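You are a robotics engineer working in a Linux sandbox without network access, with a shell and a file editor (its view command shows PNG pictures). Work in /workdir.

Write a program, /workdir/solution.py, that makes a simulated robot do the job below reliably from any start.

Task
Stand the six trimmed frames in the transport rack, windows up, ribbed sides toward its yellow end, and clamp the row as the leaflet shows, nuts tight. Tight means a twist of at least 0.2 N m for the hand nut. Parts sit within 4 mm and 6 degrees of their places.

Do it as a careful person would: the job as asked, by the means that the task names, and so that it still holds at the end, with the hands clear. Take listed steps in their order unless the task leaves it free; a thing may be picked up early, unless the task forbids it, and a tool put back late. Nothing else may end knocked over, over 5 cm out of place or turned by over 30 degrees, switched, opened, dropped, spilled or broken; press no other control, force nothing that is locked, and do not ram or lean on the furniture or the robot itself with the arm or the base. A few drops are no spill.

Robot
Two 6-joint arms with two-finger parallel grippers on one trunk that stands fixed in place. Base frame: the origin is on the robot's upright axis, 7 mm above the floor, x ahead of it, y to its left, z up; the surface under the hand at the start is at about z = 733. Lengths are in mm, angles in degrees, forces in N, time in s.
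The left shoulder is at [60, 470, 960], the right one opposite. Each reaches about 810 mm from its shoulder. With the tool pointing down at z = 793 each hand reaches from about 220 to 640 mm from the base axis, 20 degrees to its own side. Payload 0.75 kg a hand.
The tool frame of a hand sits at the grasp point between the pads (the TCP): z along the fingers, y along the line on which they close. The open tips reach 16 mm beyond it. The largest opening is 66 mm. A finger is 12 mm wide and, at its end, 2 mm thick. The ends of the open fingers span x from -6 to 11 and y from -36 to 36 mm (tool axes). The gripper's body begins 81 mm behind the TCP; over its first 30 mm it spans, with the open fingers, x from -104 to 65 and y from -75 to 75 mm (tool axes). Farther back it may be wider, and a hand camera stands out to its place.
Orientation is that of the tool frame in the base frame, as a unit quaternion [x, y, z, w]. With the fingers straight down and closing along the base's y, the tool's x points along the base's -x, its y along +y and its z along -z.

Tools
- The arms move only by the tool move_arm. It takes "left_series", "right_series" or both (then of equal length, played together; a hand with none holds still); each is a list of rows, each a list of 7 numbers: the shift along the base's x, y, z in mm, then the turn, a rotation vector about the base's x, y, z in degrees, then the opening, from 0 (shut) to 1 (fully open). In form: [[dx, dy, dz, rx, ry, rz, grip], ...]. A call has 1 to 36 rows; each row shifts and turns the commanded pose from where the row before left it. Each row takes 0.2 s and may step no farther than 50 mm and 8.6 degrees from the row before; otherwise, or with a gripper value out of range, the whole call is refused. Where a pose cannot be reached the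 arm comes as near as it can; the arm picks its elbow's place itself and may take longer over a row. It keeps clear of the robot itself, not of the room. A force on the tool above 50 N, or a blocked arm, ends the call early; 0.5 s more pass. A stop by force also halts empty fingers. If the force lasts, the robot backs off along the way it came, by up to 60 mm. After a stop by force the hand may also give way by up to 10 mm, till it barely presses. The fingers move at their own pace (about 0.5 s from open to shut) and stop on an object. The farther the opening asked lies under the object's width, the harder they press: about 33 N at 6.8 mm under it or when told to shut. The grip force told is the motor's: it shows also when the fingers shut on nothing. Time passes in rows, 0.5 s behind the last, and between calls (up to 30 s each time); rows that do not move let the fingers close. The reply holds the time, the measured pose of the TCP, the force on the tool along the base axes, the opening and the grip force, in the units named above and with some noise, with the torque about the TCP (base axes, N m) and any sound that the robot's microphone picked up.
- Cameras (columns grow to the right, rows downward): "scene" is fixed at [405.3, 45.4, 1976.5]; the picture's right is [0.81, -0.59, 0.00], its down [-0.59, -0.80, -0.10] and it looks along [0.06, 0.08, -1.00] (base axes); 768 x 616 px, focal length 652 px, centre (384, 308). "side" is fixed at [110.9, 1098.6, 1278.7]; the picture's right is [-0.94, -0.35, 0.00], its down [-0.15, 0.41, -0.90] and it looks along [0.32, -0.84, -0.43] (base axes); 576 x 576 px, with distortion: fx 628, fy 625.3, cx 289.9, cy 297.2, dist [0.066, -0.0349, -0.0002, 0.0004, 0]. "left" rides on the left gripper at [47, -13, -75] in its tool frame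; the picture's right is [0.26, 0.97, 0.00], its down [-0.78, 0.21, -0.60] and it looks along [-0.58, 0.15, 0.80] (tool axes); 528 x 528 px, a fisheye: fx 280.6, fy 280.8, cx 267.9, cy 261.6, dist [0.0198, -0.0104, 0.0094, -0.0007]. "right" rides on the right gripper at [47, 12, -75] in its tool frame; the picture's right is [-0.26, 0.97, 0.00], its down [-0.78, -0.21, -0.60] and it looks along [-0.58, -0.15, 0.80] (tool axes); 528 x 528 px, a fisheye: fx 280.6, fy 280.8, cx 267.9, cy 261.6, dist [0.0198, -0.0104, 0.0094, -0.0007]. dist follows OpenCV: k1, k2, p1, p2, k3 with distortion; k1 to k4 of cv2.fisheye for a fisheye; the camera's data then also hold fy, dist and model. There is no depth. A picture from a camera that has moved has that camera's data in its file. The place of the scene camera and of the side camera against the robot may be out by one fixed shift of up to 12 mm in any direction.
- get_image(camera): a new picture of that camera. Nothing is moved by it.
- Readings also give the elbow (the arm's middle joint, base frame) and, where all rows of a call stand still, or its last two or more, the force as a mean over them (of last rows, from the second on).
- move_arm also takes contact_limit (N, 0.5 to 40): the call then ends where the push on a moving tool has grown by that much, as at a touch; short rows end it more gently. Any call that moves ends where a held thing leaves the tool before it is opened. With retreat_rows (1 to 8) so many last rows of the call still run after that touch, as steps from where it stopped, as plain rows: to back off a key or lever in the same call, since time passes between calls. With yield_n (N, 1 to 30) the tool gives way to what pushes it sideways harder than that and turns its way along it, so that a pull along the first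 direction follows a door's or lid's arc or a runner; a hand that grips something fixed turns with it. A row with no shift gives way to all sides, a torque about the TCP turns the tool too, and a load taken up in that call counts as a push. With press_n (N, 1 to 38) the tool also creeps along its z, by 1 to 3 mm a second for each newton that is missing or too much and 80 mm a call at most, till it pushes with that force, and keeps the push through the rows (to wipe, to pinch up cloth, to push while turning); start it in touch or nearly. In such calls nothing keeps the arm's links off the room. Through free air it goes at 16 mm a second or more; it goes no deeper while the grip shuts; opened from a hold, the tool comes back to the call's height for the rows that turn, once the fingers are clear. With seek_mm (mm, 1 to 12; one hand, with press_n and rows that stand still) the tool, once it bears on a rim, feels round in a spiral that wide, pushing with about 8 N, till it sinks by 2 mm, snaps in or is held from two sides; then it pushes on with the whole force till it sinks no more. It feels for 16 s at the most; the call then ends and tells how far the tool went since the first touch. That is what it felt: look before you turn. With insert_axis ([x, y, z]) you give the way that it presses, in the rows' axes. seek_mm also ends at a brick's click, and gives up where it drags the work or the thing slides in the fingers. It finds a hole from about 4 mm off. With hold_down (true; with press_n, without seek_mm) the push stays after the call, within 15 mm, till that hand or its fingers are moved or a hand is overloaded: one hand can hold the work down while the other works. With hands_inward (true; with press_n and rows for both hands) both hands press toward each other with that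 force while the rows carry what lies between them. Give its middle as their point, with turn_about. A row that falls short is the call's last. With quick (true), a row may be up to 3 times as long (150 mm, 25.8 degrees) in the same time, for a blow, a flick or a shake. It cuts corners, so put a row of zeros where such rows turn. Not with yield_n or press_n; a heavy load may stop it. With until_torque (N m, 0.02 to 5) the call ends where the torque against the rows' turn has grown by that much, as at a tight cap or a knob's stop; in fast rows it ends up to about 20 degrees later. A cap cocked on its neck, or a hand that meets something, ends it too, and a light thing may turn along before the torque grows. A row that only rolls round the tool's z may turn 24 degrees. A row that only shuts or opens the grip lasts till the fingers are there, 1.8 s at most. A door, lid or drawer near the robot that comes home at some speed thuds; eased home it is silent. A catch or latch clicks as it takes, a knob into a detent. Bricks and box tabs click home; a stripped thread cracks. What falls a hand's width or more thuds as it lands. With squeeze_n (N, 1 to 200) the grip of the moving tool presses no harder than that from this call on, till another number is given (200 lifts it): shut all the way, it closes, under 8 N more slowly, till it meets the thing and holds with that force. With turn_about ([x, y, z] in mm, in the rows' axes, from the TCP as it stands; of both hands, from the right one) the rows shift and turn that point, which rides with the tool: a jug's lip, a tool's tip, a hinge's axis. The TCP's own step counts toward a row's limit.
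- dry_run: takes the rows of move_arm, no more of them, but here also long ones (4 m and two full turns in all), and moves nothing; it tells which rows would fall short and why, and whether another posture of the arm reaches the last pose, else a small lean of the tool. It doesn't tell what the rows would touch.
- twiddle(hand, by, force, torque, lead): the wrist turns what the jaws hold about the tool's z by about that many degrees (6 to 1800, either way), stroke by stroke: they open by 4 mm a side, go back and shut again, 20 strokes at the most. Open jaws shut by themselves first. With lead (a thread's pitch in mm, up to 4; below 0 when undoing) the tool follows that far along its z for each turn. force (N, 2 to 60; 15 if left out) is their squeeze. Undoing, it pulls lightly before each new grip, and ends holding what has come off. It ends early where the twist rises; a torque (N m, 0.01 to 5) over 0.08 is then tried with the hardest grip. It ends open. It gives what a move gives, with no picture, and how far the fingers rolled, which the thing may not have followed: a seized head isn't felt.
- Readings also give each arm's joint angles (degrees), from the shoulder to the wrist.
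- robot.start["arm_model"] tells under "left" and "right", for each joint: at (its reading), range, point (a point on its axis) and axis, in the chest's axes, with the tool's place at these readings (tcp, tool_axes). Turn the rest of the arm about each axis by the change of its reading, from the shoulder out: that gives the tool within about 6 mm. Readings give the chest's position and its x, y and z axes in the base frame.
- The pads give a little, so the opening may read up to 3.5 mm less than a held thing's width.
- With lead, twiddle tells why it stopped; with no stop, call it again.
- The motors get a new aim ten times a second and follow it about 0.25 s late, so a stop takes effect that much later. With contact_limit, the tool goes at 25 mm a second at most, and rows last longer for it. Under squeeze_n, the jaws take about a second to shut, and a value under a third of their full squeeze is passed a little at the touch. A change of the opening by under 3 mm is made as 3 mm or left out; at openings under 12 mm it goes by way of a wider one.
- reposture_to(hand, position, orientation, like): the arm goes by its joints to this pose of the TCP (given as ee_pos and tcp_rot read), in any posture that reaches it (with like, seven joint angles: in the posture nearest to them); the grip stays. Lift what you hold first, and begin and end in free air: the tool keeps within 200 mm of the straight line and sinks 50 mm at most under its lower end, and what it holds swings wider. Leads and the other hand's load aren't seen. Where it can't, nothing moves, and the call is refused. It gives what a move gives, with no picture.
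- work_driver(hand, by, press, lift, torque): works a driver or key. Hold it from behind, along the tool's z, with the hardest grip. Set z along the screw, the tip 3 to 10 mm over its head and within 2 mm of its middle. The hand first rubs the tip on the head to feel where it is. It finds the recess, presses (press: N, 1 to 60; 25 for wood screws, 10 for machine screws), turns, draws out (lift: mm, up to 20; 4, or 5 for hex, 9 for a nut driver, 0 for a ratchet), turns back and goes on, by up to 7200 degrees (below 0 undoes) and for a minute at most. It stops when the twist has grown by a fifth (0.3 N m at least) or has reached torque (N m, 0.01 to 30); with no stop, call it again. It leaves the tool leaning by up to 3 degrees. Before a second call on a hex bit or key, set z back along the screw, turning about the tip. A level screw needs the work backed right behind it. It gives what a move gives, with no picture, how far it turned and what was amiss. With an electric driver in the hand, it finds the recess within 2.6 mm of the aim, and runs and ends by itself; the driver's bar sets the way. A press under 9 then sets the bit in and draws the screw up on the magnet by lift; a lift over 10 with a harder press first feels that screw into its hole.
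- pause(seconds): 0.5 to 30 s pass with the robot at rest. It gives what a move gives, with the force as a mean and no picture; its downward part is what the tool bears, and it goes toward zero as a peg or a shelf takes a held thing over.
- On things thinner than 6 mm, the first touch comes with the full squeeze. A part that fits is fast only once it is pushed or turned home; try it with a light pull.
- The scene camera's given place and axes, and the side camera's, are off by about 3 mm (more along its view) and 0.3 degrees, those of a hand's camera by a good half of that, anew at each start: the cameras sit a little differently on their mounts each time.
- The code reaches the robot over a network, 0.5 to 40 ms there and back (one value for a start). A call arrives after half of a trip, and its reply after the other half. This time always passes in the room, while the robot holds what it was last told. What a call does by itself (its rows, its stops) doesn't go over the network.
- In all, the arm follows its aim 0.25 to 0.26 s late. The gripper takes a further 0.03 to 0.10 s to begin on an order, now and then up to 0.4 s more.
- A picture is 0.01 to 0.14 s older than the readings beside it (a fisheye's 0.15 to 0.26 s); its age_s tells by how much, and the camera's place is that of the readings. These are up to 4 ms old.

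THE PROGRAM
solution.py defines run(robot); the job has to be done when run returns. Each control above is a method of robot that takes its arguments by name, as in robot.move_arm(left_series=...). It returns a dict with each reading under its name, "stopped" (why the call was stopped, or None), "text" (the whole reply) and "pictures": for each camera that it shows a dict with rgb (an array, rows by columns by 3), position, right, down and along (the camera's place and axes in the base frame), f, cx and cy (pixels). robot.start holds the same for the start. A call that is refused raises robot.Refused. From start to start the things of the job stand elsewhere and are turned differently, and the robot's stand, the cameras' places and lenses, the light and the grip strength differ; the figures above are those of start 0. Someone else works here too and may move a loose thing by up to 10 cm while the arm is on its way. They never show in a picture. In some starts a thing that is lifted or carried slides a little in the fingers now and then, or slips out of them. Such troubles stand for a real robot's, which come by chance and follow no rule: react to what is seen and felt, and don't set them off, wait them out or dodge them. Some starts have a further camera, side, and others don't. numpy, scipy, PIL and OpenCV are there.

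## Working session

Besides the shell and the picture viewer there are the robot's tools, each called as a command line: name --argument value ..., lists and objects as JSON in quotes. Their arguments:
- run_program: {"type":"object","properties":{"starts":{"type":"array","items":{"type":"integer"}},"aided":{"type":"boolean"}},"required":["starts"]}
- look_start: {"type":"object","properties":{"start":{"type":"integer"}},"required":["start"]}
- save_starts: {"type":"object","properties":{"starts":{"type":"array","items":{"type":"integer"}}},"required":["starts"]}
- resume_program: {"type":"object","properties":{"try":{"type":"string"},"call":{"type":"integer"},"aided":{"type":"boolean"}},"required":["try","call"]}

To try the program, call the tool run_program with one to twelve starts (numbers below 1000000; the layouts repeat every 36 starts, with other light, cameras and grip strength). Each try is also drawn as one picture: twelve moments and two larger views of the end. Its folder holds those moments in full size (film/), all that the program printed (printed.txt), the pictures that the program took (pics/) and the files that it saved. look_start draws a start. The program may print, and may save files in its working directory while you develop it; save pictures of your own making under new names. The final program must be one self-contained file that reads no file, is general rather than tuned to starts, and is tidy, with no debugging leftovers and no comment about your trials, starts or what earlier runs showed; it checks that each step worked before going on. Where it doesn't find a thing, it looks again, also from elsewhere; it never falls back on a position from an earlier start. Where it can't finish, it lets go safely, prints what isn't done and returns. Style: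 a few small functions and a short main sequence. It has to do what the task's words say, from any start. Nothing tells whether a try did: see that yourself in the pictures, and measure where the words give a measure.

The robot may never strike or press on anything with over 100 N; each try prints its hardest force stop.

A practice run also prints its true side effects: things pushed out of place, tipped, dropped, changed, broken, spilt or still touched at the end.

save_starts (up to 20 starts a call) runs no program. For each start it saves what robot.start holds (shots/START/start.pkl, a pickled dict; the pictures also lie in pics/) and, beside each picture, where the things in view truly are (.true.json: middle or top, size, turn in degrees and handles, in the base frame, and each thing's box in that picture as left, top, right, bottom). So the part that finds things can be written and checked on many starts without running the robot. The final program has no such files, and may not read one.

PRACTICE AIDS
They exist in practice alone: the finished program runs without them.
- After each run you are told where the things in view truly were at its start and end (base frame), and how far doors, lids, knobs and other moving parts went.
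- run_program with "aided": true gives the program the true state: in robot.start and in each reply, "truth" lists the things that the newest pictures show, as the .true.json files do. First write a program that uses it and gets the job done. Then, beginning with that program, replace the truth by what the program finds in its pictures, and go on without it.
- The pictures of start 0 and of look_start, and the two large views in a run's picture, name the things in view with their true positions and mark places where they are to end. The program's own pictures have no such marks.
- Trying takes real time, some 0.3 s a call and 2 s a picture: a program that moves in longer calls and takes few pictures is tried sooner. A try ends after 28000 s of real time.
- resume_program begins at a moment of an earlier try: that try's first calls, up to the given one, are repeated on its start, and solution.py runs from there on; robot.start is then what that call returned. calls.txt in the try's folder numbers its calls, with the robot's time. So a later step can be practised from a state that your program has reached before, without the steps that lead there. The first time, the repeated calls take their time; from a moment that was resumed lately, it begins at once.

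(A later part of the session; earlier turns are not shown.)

```bash
cd /workdir && cp -r src bak/src8 && cat mk.sh && wc src/*.py && cat src/9_main.py
```

```text
#!/bin/bash
cd /workdir/src; cat [1-9]_*.py "$@" > ../solution.py; python3 -m py_compile ../solution.py; rm -rf ../__pycache__
   71   248  1921 src/1_geo.py
  125   862  6767 src/2_shapes.py
  202  1221  9435 src/3_arm.py
  309  1678 14904 src/4_vision.py
  202  1315 10788 src/5_find.py
  168  1058  8219 src/6_paths.py
  159  1256  9387 src/7_grasps.py
  409  2253 17764 src/8_skills.py
   77   280  2731 src/9_main.py
   40   136  2291 src/exp.py
    8    25   414 src/exp2.py
   61   243  4071 src/exp3.py
   16    53   729 src/exp4.py
   76   353  5039 src/hook.py
 1923 10981 94460 total
# ---------------------------------------------------------------- the job

def look_around(world):
    shots = survey(world)
    if any(thing.seat for thing in world.things):
        spot(nearest(shots, world.rack.pose)[:3], world.rack, [(2, 1), (10, 4), (30, 10), (60, 20)])
    else:
        get_bearings(world, shots)
    refit(world, shots)
    find_things(world, shots, STOCK, empty_seats(world)[:1])
    refit(world, shots)
    for kind, (count, _) in STOCK.items():
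        if len(world.all(kind)) < count:
            raise Trouble(f"a {kind} is not to be seen")


def unload(arm):
    """Put down what the hand still holds, unless it is well into a seat."""
    thing = arm.held
    if thing and not thing.seat and arm.gripping:
        spot(pictures_of(thing), thing, DOUBTS)
        if not any(is_in(thing, seat, max(4, seat.depth - 5)) for seat in SEATS if seat.kind == thing.kind):
            glide(arm, raised(arm.tool, 15 * (Space(arm).clearance(arm.q) < 5)))
            put_aside(arm)


def withdraw(arm):
    """Empty the hand and fold the arm away."""
    for _ in range(3):
        with contextlib.suppress(Trouble):
            unload(arm)
    with contextlib.suppress(Trouble):
        if arm.held and not arm.held.seat:
            expect_fallen(arm)
        arm.held = None
        arm.grip(max(arm.jaws, arm.width + SPARE))
        if Space(arm).clearance(arm.q) < 10:
            glide(arm, arm.tool @ BACK_OFF)
    with contextlib.suppress(Trouble):
        travel(arm, AWAY)


def empty_seats(world):
    return [seat for seat in SEATS if all(thing.seat is not seat for thing in world.things)]


def assemble(world):
    for seat in empty_seats(world):
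        if seat.kind == "frame":
            clear_behind_rack(world)
        if seat.kind in ("bar", "nut"):
            draw_rack_near(world, seat, 45 if seat.kind == "bar" else 35)
        fill(world, seat)
    for nut in (world.all("nut") * 2)[:3]:
        tighten(nut)
    way_back = (world.rack.found_at - place_of(world.rack.pose)) * (1, 1, 0)
    if norm(way_back) > 40:
        slide_rack(world, way_back - 20 * unit(way_back))


def run(robot):
    world = World(robot)
    for arm in world.arms:
        arm.resync()
    for _ in range(10):
        try:
            look_around(world)
            assemble(world)
            print("The row is clamped.")
            return
        except (Trouble, robot.Refused) as trouble:
            print("Trouble:", trouble)
            world.setbacks += 1
        finally:
            for arm in sorted(world.arms, key=lambda arm: bool(arm.held)):
                withdraw(arm)
    print("Not done:", *[f"a {seat.kind} is not in place," for seat in empty_seats(world)], "the nuts are not tight.")
```

```bash
cd /workdir && cat src/8_skills.py
```

```text
# ---------------------------------------------------------------- taking and putting

IN_HAND, IN_RACK = [1, 1, 1, 1.5, 2.5, 1.5], [1, 1, 1, .5, .5, .5]


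def go(arm, tool):
    if not arm.other.held:
        travel(arm.other, AWAY)
    travel(arm, arm.ik(tool))


def open_around(arm, thing, tool):
    """Open so that the fingers have most room there, on their inner and their outer sides."""
    space = Space(arm, thing)
    arm.grip(arm.width + max(range(SPARE, 21, 2), key=lambda spare: min(
        spare / 2, 1 + space.distances(apply(tool, np.vstack(fingers(arm.width + spare))) + 8 * Z).min())))


def let_go(arm, M, carrier, sigma):
    thing, arm.held = arm.held, None
    thing.put(M, carrier, sigma)
    open_around(arm, thing, arm.tool)
    glide(arm, arm.tool @ BACK_OFF)
    arm.learn()


def approach(thing, hold):
    open_around(hold.arm, thing, thing.pose @ hold.grasp)
    go(hold.arm, thing.pose @ hold.grasp @ BACK_OFF)
    return glance(hold.arm, thing)


def seize(thing, hold):
    arm, arm.width = hold.arm, hold.width
    if not approach(thing, hold):
        confirm(thing)
        approach(thing, hold)
    settle(arm, thing.pose @ hold.grasp @ pose(-30 * Z), 1.5)
    settle(arm, thing.pose @ hold.grasp, 1.2)
    arm.grip(0)
    if not arm.gripping:
        raise Trouble(f"the fingers missed a {thing.kind}")
    arm.held = thing


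def take(thing, hold):
    """Grip a thing and lift it, or take it over from the other hand."""
    arm = hold.arm
    seize(thing, hold)
    if arm.other.held:
        let_go(arm.other, thing.pose, arm, IN_HAND)
    else:
        thing.put(thing.pose, arm, IN_HAND)
        glide(arm, raised(arm.tool, 45), 8)
        arm.learn()
    check_load(arm)


def expect_fallen(arm):
    """Expect a thing that has left the fingers on whatever lies beneath."""
    thing, space = arm.held, Space(arm)
    falling = raised(thing.pose, -np.arange(0, 900, 3)[:, None])
    M = next((M for M in falling if space.distances(apply(M, thing.shape.points)).min() < 0), thing.pose)
    thing.put(M, arm.world, leeway(M))


def hold_of(arm):
    return Hold(0, arm, arm.grasp, arm.width, slack=3)


def lowest_points(arm, M):
    """The corners that the held thing stands on at M, in the tool's frame."""
    corners = arm.held.shape.corners
    return apply(inv(arm.grasp), corners[np.argsort(apply(M, corners)[:, 2])[:4]])


def is_near(thing, M):
    return norm(apply(thing.pose - M, thing.shape.corners), axis=1).max() < 14


def carry(arm, M):
    """Bring the held thing to a pose, making up for how it shifts in the fingers; returns whether it got there."""
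    for _ in range(3):
        if Space(arm, other=AWAY).admits(arm.ik(M @ arm.grasp)):
            go(arm, M @ arm.grasp)
            check_load(arm)
            if is_near(arm.held, M):
                return True
    return False


def set_down(arm, M):
    """Put the held thing on the table at M; returns whether the arm could bring it there."""
    local = inv(arm.world.table) @ M
    if not carry(arm, raised(M, 30)):
        return False
    M = arm.world.table @ local
    settle(arm, raised(M, 7) @ arm.grasp, 1.5, lowest_points(arm, M))
    glide(arm, raised(M, -3) @ arm.grasp, 4)
    let_go(arm, M, arm.world, 1.5 * ON_TABLE)
    return True


def put_aside(arm):
    swaps = exchanges(arm.held, [hold_of(arm)], any_holds(arm.held), ways=[False])
    if not swaps or not set_down(arm, swaps[0].pose):
        raise Trouble(f"there is no place to put a {arm.held.kind} down")


def takes_of(thing):
    return holds_at(thing, thing.pose, raised(thing.pose, 45))


def examine(thing):
    """Take a close look at a loose thing."""
    world, shots = thing.world, pictures_of(thing)
    world.things.remove(thing)
    *_, M = max((try_out(shots, thing.kind, M) for M in lookalikes(thing)), key=first)
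    world.things.append(thing)
    thing.put(M, world, leeway(M))
    if spot(shots, thing, DOUBTS) < .5:
        confirm(thing)


def rake(frame):
    """Draw a frame that lies out of reach nearer, with the shut fingertips in its window."""
    arm = min(frame.world.arms, key=lambda arm: norm(arm.shoulder - place_of(frame.pose)))
    tips = apply(frame.pose, RNG.uniform((-60, 20, 0), (60, 50, 0), (8000, 3))) - 3 * Z
    hands = pose(spin=RNG.normal(size=tips.shape) * (40, 40, 0)) @ turn(Z, RNG.uniform(0, 360, len(tips)))
    hands, way = hands @ pose(16 * Z, 180 * Y), unit((arm.shoulder - tips) * (1, 1, 0))
    pulls = np.stack([pose(tips) @ hands, pose(tips + 100 * way, 20 * np.cross(way, Z)) @ hands], 1)
    arm.grip(0)
    pulls, space = pulls[in_reach(arm.ik(pulls)).all(1)][:200], Space(arm)
    for start, end in sorted(pulls, key=lambda pull: -space.clearance(arm.ik(pull[0])))[:1]:
        go(arm, raised(start, 40))
        for tool in raised(start, -8), raised(end, -8), raised(end, 40):
            glide(arm, tool, 8)


def clear_behind_rack(world):
    """Fetch small parts from behind the rack before the frames bar the way to them."""
    for thing in world.all("nut"):
        if not thing.seat and in_shadow(world, thing.pose, 90) and takes_of(thing):
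            examine(thing)
            for hold in sorted(takes_of(thing).values(), key=first)[:1]:
                take(thing, hold)
                put_aside(hold.arm)


# ---------------------------------------------------------------- filling the rack

Seat = collections.namedtuple("Seat", "kind local depth play slants", defaults=[pose()[None]])
UPRIGHT, BAR_Z, PITCH, FIRST_TURN, TIGHT = turn(Z, 90) @ turn(X, 90), 171, 1.25, 45, .3
SEATS = [*[Seat("frame", pose((x, 0, 88)) @ UPRIGHT, 12, 2.2) for x in range(-105, 106, 42)],
         *[Seat("pad", pose((s * 138.3, 0, 58)), 10, 1.5, pose(-42 * Z, s * np.outer([8, 5], Y)) @ pose(44 * Z))
           for s in (-1, 1)],
         *[Seat("tube", pose((x, 0, 91)), 177, .8) for x in (-STUD_X, STUD_X)],
         Seat("bar", pose(BAR_Z * Z), 21, 1, turn(X, sorted(range(-21, 22, 3), key=abs))),
         *[Seat("nut", pose((x, 0, STUD_TOP + 5)), 3, .8) for x in (-STUD_X, STUD_X)]]
RING = turn(Z, [0, 180, 60, 240, 120, 300])[:, :3, 0]
NUDGES = np.vstack([0 * RING[:2], RING, 0 * RING[:2], 2 * RING])


def righting(M, slant):
    """A pad goes in leaning, to keep the hand off the frames: this swing of the loosened fingers stands it up at M."""
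    return M @ pose(100 * Z, 1.4 * spin_of(slant)) @ pose(-100 * Z) @ inv(M)


def leaves_of(thing, seat, only=None):
    """The holds in which the thing can go into its seat; it goes in at more of a slant only if the arms need that."""
    leaves = {}
    for slant, penalty in zip(seat.slants, gap(seat.slants[0], seat.slants)[1] / 3):
        if all(hold.cost > penalty + 2 for hold in leaves.values()):
            M = thing.world.rack.pose @ seat.local @ slant
            last = {"nut": M @ turn(Z, -FIRST_TURN), "pad": righting(M @ inv(slant), slant) @ M}.get(seat.kind, M)
            for key, hold in holds_at(thing, M, raised(M, seat.depth + 10), last, only=only).items():
                hold = hold._replace(cost=hold.cost + penalty, slant=slant)
                leaves[key] = min(leaves.get(key, hold), hold, key=first)
    return leaves


def choose(world, seat):
    """A loose thing for the seat, the hold to pick it up in, and the holds in which it can go in."""
    rack = world.rack.pose
    loose = [thing for thing in world.all(seat.kind) if not thing.seat]
    for thing in sorted(loose, key=lambda thing: ((inv(rack) @ thing.pose)[0, 3] > 0, gap(thing.pose, rack @ seat.local)[0])):
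        examine(thing)
        takes, leaves = takes_of(thing), leaves_of(thing, seat)
        if takes and leaves:
            easiest = min(takes.values(), key=first)
            plans = [(takes[key].cost + leaves[key].cost, takes[key]) for key in takes if key in leaves] + [(99, easiest)]
            if min(plans, key=first)[0] > easiest.cost + min(leaves.values(), key=first).cost + 3:
                plans += exchanges(thing, takes.values(), leaves.values())
            return thing, min(plans, key=first)[1], leaves.values()
        if leaves and thing.kind == "frame" and abs(thing.pose[2, 2]) > .9:
            rake(thing)
            break
    raise Trouble(f"no {seat.kind} can be taken to its place as it lies")


def fetch(world, seat):
    """Get a thing into a hand that can seat it; returns the hold in which it goes in."""
    thing, hold, leaves = choose(world, seat)
    take(thing, hold)
    for attempt in range(6):
        hold = hold_of(thing.carrier)
        plans = list(leaves_of(thing, seat, only=hold).values())
        if not plans or plans[0].cost > min(leaves, key=first).cost + 3 + 2 * attempt:
            plans += next_exchanges(thing, hold, leaves)
        if not plans:
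            break
        plan = min(plans, key=first)
        if isinstance(plan, Hold):
            return plan
        if (carry if plan.in_air else set_down)(hold.arm, plan.pose):
            take(thing, plan.new)
    raise Trouble(f"no hand gets a hold that lets a {seat.kind} go in")


def lower(arm, M, goal):
    """Bring the held thing down to this height over M, if it follows; returns its height."""
    glide(arm, raised(M, goal) @ arm.grasp, 4)
    return (arm.held.pose - M)[2, 3]


def rub(arm, M):
    """Work the held thing to and fro across M."""
    ways = np.array([X, -X, 0 * X, Y, -Y, 0 * X]) @ arm.world.rack.pose[:3, :3].T
    size = 2.2 + norm(lowest_points(arm, M).mean(0)) / 35
    follow({arm: arm.ik(pose(size * ways) @ M @ arm.grasp)}, 7)


def poke(arm, M, depth):
    """Feel the held thing down onto M; returns how far above M it stays."""
    if not settle(arm, raised(M, depth + 4) @ arm.grasp, .5, lowest_points(arm, M)):
        return depth + 4
    for goal in [goal for goal in (depth - 8, depth - 16, *range(depth - 24, 0, -25)) if goal > 0] + [-5]:
        if goal < depth - 30:
            travel(arm.other, AWAY)
        height = lower(arm, M, goal)
        if height > max(goal + 4.5, .5 if arm.held.kind == "nut" else 3):
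            rub(arm, raised(M, height - 2.5))
            height = lower(arm, M, goal)
        if height > goal + 4.5:
            break
    return height


def thread_takes(arm):
    """Give the nut a first turn and a light pull: on its thread it holds the hand down, or else the rack comes along."""
    world = arm.world
    glide(arm, raised(arm.held.pose, -5) @ pose(spin=-FIRST_TURN * arm.held.pose[2, :3]) @ arm.grasp, 30)
    glance(arm.other, world.rack)
    M, at_rest = arm.held.pose, fitting_edges([world.last_shot[arm.other]], world.all("bar")).sum()
    rises = any(lower(arm, M, height) > 5 for height in (4, 10))
    if rises and fitting_edges([Shot(world, arm.other)], world.all("bar")).sum() >= .7 * at_rest:
        return False
    lower(arm, M, 0)
    return True


def hover(arm, local):
    """Hold the thing in this pose over the rack, and take a close look at both."""
    thing, rack = arm.held, arm.world.rack
    for attempt in range(4):
        if not is_near(thing, rack.pose @ local):
            go(arm, rack.pose @ local @ arm.grasp)
        elif attempt:
            return
        confirm(rack, thing, point=apply(arm.tool, lowest_points(arm, rack.pose @ local)).mean(0))


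def insert(arm, seat, local):
    """Feel the held thing into this pose in the rack."""
    thing, rack = arm.held, arm.world.rack
    for nudge in pose(seat.play * NUDGES):
        hover(arm, raised(local, seat.depth + 10))
        if poke(arm, rack.pose @ nudge @ local, seat.depth) < 4 and (thing.kind != "nut" or thread_takes(arm)):
            return
        glide(arm, raised(rack.pose @ nudge @ local, seat.depth + 10) @ arm.grasp, 8)
    raise Trouble(f"a {thing.kind} does not go in")


def is_in(thing, seat, above=4, lean=5):
    """Whether the thing is believed to be in the seat, or at most so far above it and leaning."""
    local = inv(thing.world.rack.pose) @ thing.pose @ SYMMETRIES[thing.kind]
    M = local[gap(local, seat.local)[1].argmin()]
    (x, y, z), spin = place_of(M - seat.local), spin_of(M @ inv(seat.local))
    return np.hypot(x, y) < (10 if thing.kind == "tube" else 4) and z < above and norm(spin * (1, 1, .3)) < lean


def sits(thing, seat):
    confirm(thing.world.rack, thing)
    return is_in(thing, seat)


def put_in(world, seat):
    _, arm, grasp, *_, slant = fetch(world, seat)
    thing, rack, way_round = arm.held, world.rack, grasp @ inv(arm.grasp)
    insert(arm, seat, seat.local @ slant @ way_round)
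    if seat.kind == "pad":
        arm.grip(arm.width + SPARE)
        glide(arm, righting(rack.pose @ seat.local, slant) @ arm.tool, 20)
    let_go(arm, rack.pose @ seat.local @ way_round, rack, IN_RACK)
    return thing


def fill(world, seat):
    thing = next((thing for thing in world.all(seat.kind) if is_in(thing, seat)), None) or put_in(world, seat)
    thing.put(thing.pose, world.rack, IN_RACK)
    if not any(sits(thing, seat) for _ in range(3)):
        raise Trouble(f"a {seat.kind} does not sit in its place")
    thing.seat, world.setbacks = seat, 0


# ---------------------------------------------------------------- clamping

def slide_rack(world, way):
    """Slide the rack over the table with a hand on each tube."""
    rack, tubes = world.rack, sorted(world.all("tube"), key=lambda tube: -tube.pose[1, 3])
    choices = [[hold for hold in holds_at(tube, tube.pose, pose(way) @ tube.pose).values() if hold.arm is arm]
               for arm, tube in zip(world.arms, tubes)]
    if all(choices):
        for tube, holds in zip(tubes, choices):
            seize(tube, min(holds, key=lambda hold: hold.cost + (tube.pose @ hold.grasp)[2, 3] / 80))
        follow({arm: arm.ik(line(arm.tool, pose(way) @ arm.tool, 8)) for arm in world.arms}, 6)
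        rack.local = pose(way) @ rack.local
        for arm in world.arms:
            let_go(arm, arm.held.pose, rack, IN_RACK)
        rack.doubt(5, 1.5)
        confirm(rack)


def draw_rack_near(world, seat, tilt):
    """Pull the rack in until a hand so tilted is over the seat with a bent elbow, as far as loose things leave room."""
    tools = raised(world.rack.pose @ seat.local, 30) @ SYMMETRIES[seat.kind] @ turn(Y, 180 - tilt) @ pose(-9 * Z)
    loose, pull = [thing for thing in world.things[1:] if not thing.seat], 0
    while max(arm.ik(pose(-pull * X) @ tools)[:, 2].max() for arm in world.arms) < 46:
        points = apply(pose(-(pull + 5) * X) @ world.rack.pose, world.rack.shape.points)
        if pull > 100 or min(thing.shape.distance(apply(inv(thing.pose), points)).min() for thing in loose) < 20:
            break
        pull += 5
    if pull > 10:
        slide_rack(world, -pull * X)


def longest_stroke(arm, nut):
    """Tool poses, around the nut's middle and 8 degrees apart, of the longest clockwise turn that the arm can make."""
    space, best = Space(arm, nut, AWAY), []
    top = place_of(nut.world.rack.pose @ nut.seat.local)
    for grasp in GRASPS["nut"][0]:
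        ring, stroke = pose(2 * Z) @ turn(Z, -np.arange(0, 720, 8)) @ grasp, []
        low, high = (arm.ik(pose(top + height * Z) @ ring) for height in (-9, 16))
        usable = in_reach(low) & in_reach(high) & (abs(low - np.roll(low, 1, 0)).max(1) < 25) & (low[:, 2] > 40)
        for tool, q, fine in zip(ring, low, usable) if usable.sum() > 2 * len(best) else ():
            stroke = stroke + [tool] if fine and space.clearance(q, 46) > 1 else []
            best = max(best, stroke, key=len)
    return np.array(best)


def come_to_nut(arm, nut, tool):
    arm.width = 30
    arm.grip(46)
    go(arm, pose(place_of(nut.pose) + 16 * Z) @ tool)


def turn_nut(arm, nut, stroke, home, opening, friction):
    """One stroke in short steps, which keeps the rack from wandering and ends where the nut is tight.
    Returns the twists, less the arm's friction."""
    nut.world.rack.doubt(1.5, .5)
    if not glance(arm, nut):
        glide(arm, raised(arm.tool, 20))
        confirm(nut.world.rack, nut)
        come_to_nut(arm, nut, stroke[0])
    centre, sinking, twists = place_of(nut.pose), np.outer(np.arange(len(stroke)), Z) * PITCH / 45, []
    homeward = np.linspace(0, np.clip(home - centre, -8, 8) * (.5, .5, 0), len(stroke))
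    path = arm.ik(pose(centre + homeward - sinking) @ stroke)
    settle(arm, pose(centre) @ stroke[0], 1.2)
    arm.grip(opening)
    for *step, idle in zip(path[1::2], path[2::2], friction):
        if opening or arm.gripping and sum(twists[-2:]) < 2 * TIGHT:
            with contextlib.suppress(Trouble):
                follow({arm: step}, 40)
            twists.append(arm.torque[2] - idle)
            nut.local = pose(-sinking[2] * (arm.gripping and twists[-1] < TIGHT)) @ nut.local
    arm.grip(46)
    follow({arm: arm.ik(pose(centre + homeward[2 * len(twists)] + 4 * Z) @ stroke[:2 * len(twists) + 1:3][::-1])}, 100)
    arm.learn()
    return twists


def tighten(nut):
    """Turn a nut down until a fresh stroke meets its twist at once; a stroke with open fingers tells the arm's friction."""
    rack = nut.world.rack
    stroke, arm = max(((longest_stroke(arm, nut), arm) for arm in nut.world.arms), key=lambda way: len(way[0]))
    if len(stroke) < 7:
        raise Trouble("no hand can turn a nut")
    nut.put(rack.pose @ pose((nut.seat.local[0, 3], 0, (inv(rack.pose) @ nut.pose)[2, 3])), rack, [.1, .1, 1, 0, 0, 0])
    come_to_nut(arm, nut, stroke[0])
    home = place_of(nut.pose)
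    friction = turn_nut(arm, nut, stroke, home, 46, np.zeros(len(stroke)))
    for _ in range(200 // len(friction) + 3):
        twists = turn_nut(arm, nut, stroke, home, 0, friction)
        if len(twists) <= 4 and sum(twists[-2:]) >= 2 * TIGHT and (inv(rack.pose) @ nut.pose)[2, 3] < BAR_Z + 18.5:
            glide(arm, raised(arm.tool, 20))
            return
    raise Trouble("a nut does not come tight")
```

```bash
cd /workdir && cat src/1_geo.py src/2_shapes.py src/3_arm.py
```

```text
"""Stands six frames in the transport rack and clamps the row with pads, tubes, bar and nuts.

One Kalman filter fits edge models of the things to the pictures; it also calibrates the arms.
Grasps, stopovers and paths are searched against the same models. Units: mm and degrees.
"""
import collections
import contextlib
import copy
import itertools
import operator

import cv2
import numpy as np
from numpy.linalg import inv, norm
from scipy.spatial import Delaunay, cKDTree
from scipy.spatial.transform import Rotation

X, Y, Z = np.eye(3)
RNG = np.random.default_rng(0)
first = operator.itemgetter(0)


class Trouble(Exception):
    """A step did not work."""


# ---------------------------------------------------------------- poses (4 x 4, also in stacks)

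def pose(place=(0, 0, 0), spin=(0, 0, 0)):
    place, spin = np.broadcast_arrays(place, np.radians(spin))
    M = np.zeros(place.shape[:-1] + (4, 4))
    M[..., :3, :3] = Rotation.from_rotvec(spin.reshape(-1, 3).copy()).as_matrix().reshape(spin.shape + (3,))
    M[..., :3, 3], M[..., 3, 3] = place, 1
    return M


def turn(axis, angle):
    return pose(spin=np.multiply.outer(angle, axis))


def place_of(M):
    return M[..., :3, 3]


def spin_of(M):
    return Rotation.from_matrix(M[..., :3, :3]).as_rotvec(degrees=True)


def apply(M, points):
    return points @ np.swapaxes(M[..., :3, :3], -1, -2) + M[..., None, :3, 3]


def unit(v):
    return v / (norm(v, axis=-1, keepdims=True) + 1e-12)


def gap(A, B):
    """Distance and angle between two poses."""
    return norm(place_of(A - B), axis=-1), norm(spin_of(inv(A) @ B), axis=-1)


def line(A, B, count):
    """Poses on the straight way from A to B, without A."""
    D, share = inv(A) @ B, np.linspace(0, 1, count + 1)[1:, None]
    return A @ pose(share * place_of(D), share * spin_of(D))


def grid(*axes):
    return np.stack(np.meshgrid(*axes, indexing="ij"), -1).reshape(-1, len(axes))


# ---------------------------------------------------------------- shapes of the things

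WALL, TABLE, BLACK, WHITE, GREY, YELLOW, RED, BLUE, WOOD, STEEL = range(10)
COLOURS = np.array([(190, 190, 190), (45, 100, 90), (13, 17, 16), (190, 190, 190), (100, 100, 98),
                    (170, 130, 30), (140, 50, 45), (40, 62, 105), (115, 83, 55), (150, 150, 150)], float)


def box(paint, x, y, z):
    """A part with these ranges; a single number is a half width."""
    return paint, False, *np.transpose([(-r, r) if np.isscalar(r) else sorted(r) for r in (x, y, z)])


def rod(paint, radius, z, x=0):
    return paint, True, *box(paint, (x - radius, x + radius), radius, z)[2:]


def mirrored(part, axis=X):
    paint, is_rod, low, high = part
    return [part, (paint, is_rod, np.where(axis, -high, low), np.where(axis, -low, high))]


def skin(low, high, step):
    """Points on the faces of the unit cube, about a step apart on a box of this size."""
    cube = grid(*[np.linspace(0, 1, 2 + int(abs(size) / step)) for size in high - low])
    return cube[(abs(cube - .5) > .499).any(1)]


class Shape:
    """Painted boxes and upright cylinders."""

    def __init__(self, *parts):
        self.parts = parts
        self.paint, self.rods, low, high = map(np.array, zip(*parts))
        self.mid, self.half = (low + high) / 2, (high - low) / 2
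        self.low, self.high = low.min(0), high.max(0)
        self.corners, self.points = grid(*zip(self.low, self.high)), self.surface(9)

    def surface(self, step):
        points = []
        for mid, half, is_rod in zip(self.mid, self.half, self.rods):
            cube = 2 * skin(-half, half, step) - 1
            if is_rod:
                cube[:, :2] /= np.maximum(1, norm(cube[:, :2], axis=1))[:, None]
            points.append(mid + half * cube)
        return np.vstack(points)

    def distance(self, points):
        """Signed distance of each point; beyond 45 mm only a lower bound."""
        result = norm(points - np.clip(points, self.low, self.high), axis=1)
        near = result < 45
        offset = abs(points[near, None] - self.mid)
        excess = offset - self.half
        excess[:, self.rods, 0] = norm(offset[:, self.rods, :2], axis=2) - self.half[self.rods, 0]
        excess[:, self.rods, 1] = -99
        result[near] = (norm(np.maximum(excess, 0), axis=2) + np.minimum(excess.max(2), 0)).min(1)
        return result

    def hit(self, eye, rays):
        """Depth and paint where rays from the eye first meet the shape."""
        depth, paint = np.full(len(rays), np.inf), np.zeros(len(rays), int)
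        a, b = (self.low - eye) / (rays + 1e-12), (self.high - eye) / (rays + 1e-12)
        some = np.minimum(a, b).max(1) < np.maximum(a, b).min(1)
        rays = rays[some] + 1e-12
        centre, reach = (self.mid - eye) / rays[:, None], self.half / abs(rays[:, None])
        to_axis, flat = (self.mid - eye)[self.rods, :2], (rays[:, :2] ** 2).sum(1, keepdims=True)
        nearest = rays[:, :2] @ to_axis.T / flat
        chord = nearest ** 2 - ((to_axis ** 2).sum(1) - self.half[self.rods, 0] ** 2) / flat
        centre[:, self.rods, :2], reach[:, self.rods, :2] = nearest[..., None], np.sqrt(chord.clip(0))[..., None]
        enter, leave = (centre - reach).max(2), (centre + reach).min(2)
        enter[(enter >= leave) | (enter < 0)] = np.inf
        depth[some], paint[some] = enter.min(1), self.paint[enter.argmin(1)]
        return depth, paint

    def edges(self, eye, step):
        """Points and directions along the edges and outlines."""
        ends = []
        for mid, half, is_rod in zip(self.mid, self.half, self.rods):
            if is_rod:
                x, y = (eye - mid)[:2]
                graze = np.arctan2(y, x) + np.array([-1, 1]) * np.arccos(min(1, half[0] / np.hypot(x, y)))
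                pairs = [[(np.cos(a), np.sin(a), z) for z in (-1, 1)] for a in graze]
                pairs += [[(np.cos(a + d), np.sin(a + d), z) for d in (0, .01)]
                          for a in np.arange(0, 6.28, min(.5, step / half[0])) for z in (-1, 1)]
            else:
                pairs = [[np.roll((t, u, v), k) for t in (-1, 1)]
                         for k in range(3) if half[k] > step / 2 for u in (-1, 1) for v in (-1, 1)]
            ends += list(mid + half * np.reshape(pairs, (-1, 2, 3)))
        start, end = np.swapaxes(ends, 0, 1)
        count = np.maximum(1, norm(end - start, axis=1) // step).astype(int)
        share = np.concatenate([(np.arange(n) + .5) / n for n in count])
        start, way = np.repeat(start, count, 0), np.repeat(end - start, count, 0)
        return start + way * share[:, None], unit(way)


FLOOR, WALLS, STUD_X, STUD_TOP = 12.5, 24, 168, 190
SHAPES = {
    "rack": Shape(box(GREY, (-185, 154), 98, (0, FLOOR)), box(YELLOW, (154, 185), 98, (0, FLOOR)),
                  box(YELLOW, (149.5, 153), 91, (FLOOR, WALLS)), box(GREY, (-153, -149.5), 91, (FLOOR, WALLS)),
                  *mirrored(box(GREY, 153, (91, 94.5), (FLOOR, WALLS)), Y),
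                  *[box(GREY, (x - 1.5, x + 1.5), 91, (FLOOR, WALLS)) for x in range(-126, 127, 42)],
                  *mirrored(rod(STEEL, 4, (FLOOR, STUD_TOP), STUD_X))),
    "frame": Shape(box(BLACK, 88, (-75, -73.2), 18), box(BLACK, 88, (-73.2, 11.8), (-18, 5.6)),
                   box(BLACK, 75, (11.8, 13.2), (-18, -10)), box(BLACK, 77, (60.2, 74.5), (-17.6, -1.8)),
                   box(BLACK, (-102, -88), (53, 65.5), (-13, 7)), box(BLACK, (-102, -88), (53, 59), (7, 13)),
                   box(BLACK, (-95, -88), (-60, -45), (-13, 1)),
                   *mirrored(box(BLACK, (75, 88), (11.8, 61), (-18, 5.8))),
                   *mirrored(box(BLACK, (77, 88), (61, 74.8), (-18, 5.8))),
                   *mirrored(box(BLACK, (77.5, 88), (73, 74.8), (5.8, 14.8))),
                   *mirrored(box(BLACK, (86, 88), (40, 73), (5.8, 14.8))),
                   *mirrored(box(BLACK, (86, 88), (25, 40), (5.8, 17.7))),
                   *mirrored(box(BLACK, (86, 88), (-73.2, -57), (5.6, 17.7)))),
    "pad": Shape(box(WHITE, 10, 88, 45)),
    "squashed pad": Shape(box(WHITE, 5.5, 88, 45)),
    "tube": Shape(rod(BLUE, 9.8, 78)),
    "bar": Shape(box(WHITE, 185, 15, (7.6, 8)), box(TABLE, 185, 15, (-2, 7.5)), box(WHITE, 126, 12, (-8, -2)),
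                 *mirrored(rod(BLACK, 4.7, (7.9, 8.02), STUD_X))),
    "nut": Shape(rod(RED, 14.7, (-3, 8)), rod(RED, 8.4, (-8, -3)), rod(BLACK, 4.2, 8.02)),
    "board": Shape(box(WOOD, 55, 35, (0, 10)), *mirrored(rod(STEEL, 4, (10, 40), 30))),
    "leaflet": Shape(box(WHITE, 210, 148, (-10, 0))),
    "table": Shape(box(TABLE, (120, 950), 800, (-40, 0))),
    "platform": Shape(box(BLACK, (-300, 182), 615, (700, 845)),
                      *mirrored(box(BLACK, (-10, 130), (400, 540), (845, 930)), Y)),
}


# ---------------------------------------------------------------- arms

ELBOW, FOREARM, HAND = np.array([59.55, 0, 300]), 300, 199.7
JOINT_LOW, JOINT_HIGH = np.array([-100, -70, 29, -162, 16, -163]), np.array([110, 68.5, 160, 162, 118, 163])
LEVERS = np.array([10, 10, 7, 5, 5, 3])
MOUNTS = {"left": pose((46.18, -13.83, -74.85), (-31.16, -23.94, 72.45)),
          "right": pose((46.74, 12.96, -75.0), (-25.66, -33.36, 100.8))}


def wedge(front, back, step):
    """Points on a block that tapers between two rectangles (x0, x1, y0, y1, z)."""
    u, v, w = skin(np.array([*back[0:3:2], back[4]]), np.array([*back[1:4:2], front[4]]), step).T
    x0, x1, y0, y1, z = np.outer(front, 1 - w) + np.outer(back, w)
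    return np.c_[x0 + u * (x1 - x0), y0 + v * (y1 - y0), z]


FINGER = [wedge((-6, 6, 0, 2, 16), (-13, 13, 1, 11, -8), 5),
          wedge((-13, 13, 1, 11, -8), (-28, 28, 5, 28, -46), 10),
          wedge((-29, 29, 5, 29, -48), (-26, 26, 6, 27, -72), 14)]
PALM = [wedge((-21, 21, -75, 75, -73), (-21, 21, -75, 75, -102), 15),
        wedge((-30, 30, -26, 26, -102), (-25, 25, -30, 30, -220), 20),
        wedge((-104, -30, -23, 23, -99), (-114, -30, -23, 23, -150), 16)]
CAMERA = wedge((-13, 13, -13, 13, -1), (-13, 13, -13, 13, -26), 14)
LIMBS = [wedge((-25, 25, -30, 30, 60), (-25, 90, -35, 35, 325), 40),
         wedge((-22, 22, -30, 30, 0), (-22, 22, -30, 30, 300), 24)]


def fingers(opening):
    return [(part + Y * opening / 2) * (1, side, 1) for part in FINGER for side in (-1, 1)]


class Arm:
    """Kinematics and motion. Joint angles are true ones unless they are called read."""

    def __init__(self, world, name):
        self.world, self.name, self.side = world, name, -1 if name == "left" else 1
        self.shoulder, self.mount = np.array([60, -470 * self.side, 960]), MOUNTS[name]
        self.joint_error = self.depends_on = world.unknowns([.7, .7, .7, 2.5, 2.5, 2.5])
        self.mount_error = world.unknowns([2, 2, 2.5, .2, .2, .2])
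        self.lag, self.heading, self.jaws, self.held, self.width = np.zeros(6), np.zeros(6), 66, None, 0
        self.note(world.robot.start)
        self.command, self.wanted = self.fk(self.read), self.read

    def links(self, q):
        q1, q2, q3, q4, q5, q6 = np.moveaxis(q, -1, 0)
        upper = pose(self.shoulder) @ turn(Z, self.side * q1) @ turn(Y, q2)
        fore = upper @ pose(ELBOW) @ turn(Y, q3) @ turn(Z, self.side * q4)
        return upper, fore, fore @ pose(FOREARM * Z) @ turn(Y, q5) @ turn(Z, self.side * q6) @ pose(HAND * Z)

    def fk(self, q):
        return self.links(q)[2]

    def ik(self, M):
        x, y, z = np.moveaxis(place_of(M) - HAND * M[..., :3, 2] - self.shoulder, -1, 0)
        upper, crank = norm(ELBOW), np.arctan2(ELBOW[0], ELBOW[2])
        bend = np.arccos(np.clip((x * x + y * y + z * z - upper ** 2 - FOREARM ** 2) / (2 * upper * FOREARM), -1, .992))
        lean = np.arctan2(np.hypot(x, y), z) - np.arctan2(FOREARM * np.sin(bend), upper + FOREARM * np.cos(bend))
        W = turn(Y, -np.degrees(lean + bend)) @ turn(Z, -np.degrees(np.arctan2(y, x))) @ M
        angles = (np.arctan2(y, x), lean - crank, bend + crank, np.arctan2(W[..., 1, 2], W[..., 0, 2]),
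                  np.arccos(W[..., 2, 2].clip(-1, 1)), np.arctan2(W[..., 2, 1], -W[..., 2, 0]))
        return np.degrees(np.stack(angles, -1)) * [self.side, 1, 1, self.side, 1, self.side]

    @property
    def offsets(self):
        return self.world.state[self.joint_error]

    @property
    def q(self):
        return self.read + self.offsets

    @property
    def tool(self):
        return self.fk(self.q)

    @property
    def grasp(self):
        return inv(self.held.pose) @ self.tool

    @property
    def gripping(self):
        return not self.jaws and self.width / 4 < self.opening < self.width + 5

    @property
    def other(self):
        return next(arm for arm in self.world.arms if arm is not self)

    def frame(self, state):
        return self.fk(self.read + state[..., self.joint_error])

    def blocks(self, q, opening):
        """The arm as convex clouds of points: fingers first, the upper arm last."""
        upper, fore, tool = self.links(q)
        hand = fingers(opening) + PALM + [apply(self.mount, CAMERA)]
        return [apply(tool, part) for part in hand] + [apply(fore, LIMBS[1]), apply(upper, LIMBS[0])]

    def note(self, reply):
        spin = Rotation.from_quat(reply[self.name + "_tcp_rot"]).as_rotvec(degrees=True)
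        self.read = self.ik(pose(reply[self.name + "_ee_pos"], spin))
        self.opening, self.torque = reply[self.name + "_opening"], np.array(reply[self.name + "_ft_torque"])

    def softness(self, read):
        """How far each joint sags under the arm's weight, and how far it trails by friction."""
        upper, fore, tool = self.links(read + np.vstack([np.zeros(6), np.eye(6)]) * .01)
        height = place_of(fore)[:, 2] / 300 + .65 * fore[:, 2, 2] + .167 * tool[:, 2, 2]
        load = (height[0] - height[1:]) / np.radians(.01)
        band = np.array([.16, .55 + .44 * abs(load[1]), .36, .14, .2, .15])
        return load * [0, 1.05, .6, 2.7, 1.2, 0] + self.lag, band

    def rows_to(self, read, heading, quick=False):
        """Rows that bring the joints to these angles when they come from this side."""
        sag, band = self.softness(read)
        aim = self.fk(read - sag + band * heading)
        step = np.r_[place_of(aim - self.command), spin_of(aim @ inv(self.command))]
        count = 1 + int(max(norm(step[:3]) / 48, norm(step[3:]) / 8.4) / (3 if quick else 1))
        step = np.r_[(step[:3] / count).round(1), (step[3:] / count).round(2)]
        origin = place_of(self.command)
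        self.command = pose(origin + count * step[:3], count * step[3:]) @ pose(-origin) @ self.command
        self.wanted, self.heading = read, heading
        return [[*step.tolist(), self.jaws / 66]] * count

    def still(self, count):
        return [[0, 0, 0, 0, 0, 0, self.jaws / 66]] * count

    def resync(self):
        """Make the commanded pose known, with the arm resting where it is."""
        read = self.read - self.softness(self.read)[0]
        self.command = self.fk(read)
        self.note(self.world.robot.reposture_to(
            hand=self.name, position=place_of(self.command).tolist(), like=np.insert(read, 2, 0).tolist(),
            orientation=Rotation.from_matrix(self.command[:3, :3]).as_quat().tolist()))
        self.wanted, self.heading = self.read, np.zeros(6)

    def learn(self):
        """In free air: take what the last move fell short by into account."""
        self.lag = np.clip(self.lag + .7 * (self.read - self.wanted) * abs(self.heading), -1.5, 1.5)
        self.wanted = self.read

    def grip(self, opening):
        """Relax the joints, then move the fingers."""
        if opening != self.jaws:
            rows = self.rows_to(self.read, np.zeros(6))
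            self.jaws = float(opening)
            play({self: rows + self.still(3)})
            self.wanted = self.read


def in_reach(q, slack=0):
    return ((q > JOINT_LOW - slack) & (q < JOINT_HIGH + slack)).all(-1)


def play(series, **options):
    """Play the rows of one arm, or of both together."""
    world = next(iter(series)).world
    for start in range(0, max(map(len, series.values())), 36):
        batch = {arm.name + "_series": rows[start:start + 36] for arm, rows in series.items()}
        reply = world.robot.move_arm(**batch, **options)
        for arm in world.arms:
            arm.note(reply)
            if reply["stopped"]:
                arm.resync()
        if reply["stopped"]:
            raise Trouble(reply["stopped"])


def follow(paths, pace, **options):
    """Take each arm through its joint angles at so many mm a row; slow moves take up the slack first."""
    series, quick = {arm: [] for arm in paths}, pace > 40
    for goals in zip(*paths.values()):
        starts = np.array([arm.wanted for arm in paths])
        ways = np.subtract(goals, [arm.offsets for arm in paths]) - starts
        headings, count = np.sign(ways) * (abs(ways) > .02), 1 + int(norm(ways * LEVERS, axis=1).max() / pace)
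        slack = pace < 20 and (headings != [arm.heading for arm in paths]).any()
        for share in np.arange(0 if slack else 1, count + 1) / count:
            steps = [arm.rows_to(*aim, quick) for arm, *aim in zip(paths, starts + share * ways, headings)]
            for arm, rows in zip(paths, steps):
                series[arm] += rows + arm.still(max(map(len, steps)) - len(rows))
    play({arm: rows + arm.still(1) for arm, rows in series.items()}, quick=quick, **options)


def glide(arm, tool, pace=12):
    """Move the tool straight to a pose."""
    start = arm.fk(arm.wanted + arm.offsets)
    path = arm.ik(line(start, tool, 1 + int(np.dot(gap(start, tool), (1, 2)) / max(10, pace / 2))))
    if not in_reach(path, slack=6).all():
        raise Trouble(f"the {arm.name} arm does not reach that far")
    follow({arm: path}, pace)


def settle(arm, tool, within, points=np.zeros((1, 3))):
    """Creep up to a pose until these points of the tool's frame are so near to it; returns whether the way was free."""
    lag = arm.lag
    for attempt in range(8):
        glide(arm, tool)
        arm.learn()
        miss = norm(apply(arm.tool - tool, points) * (1, 1, .5), axis=1).max()
        if miss < within + .1 * attempt:
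            return True
    if miss > 2.5:
        arm.lag = lag
    return miss < 2.5
```

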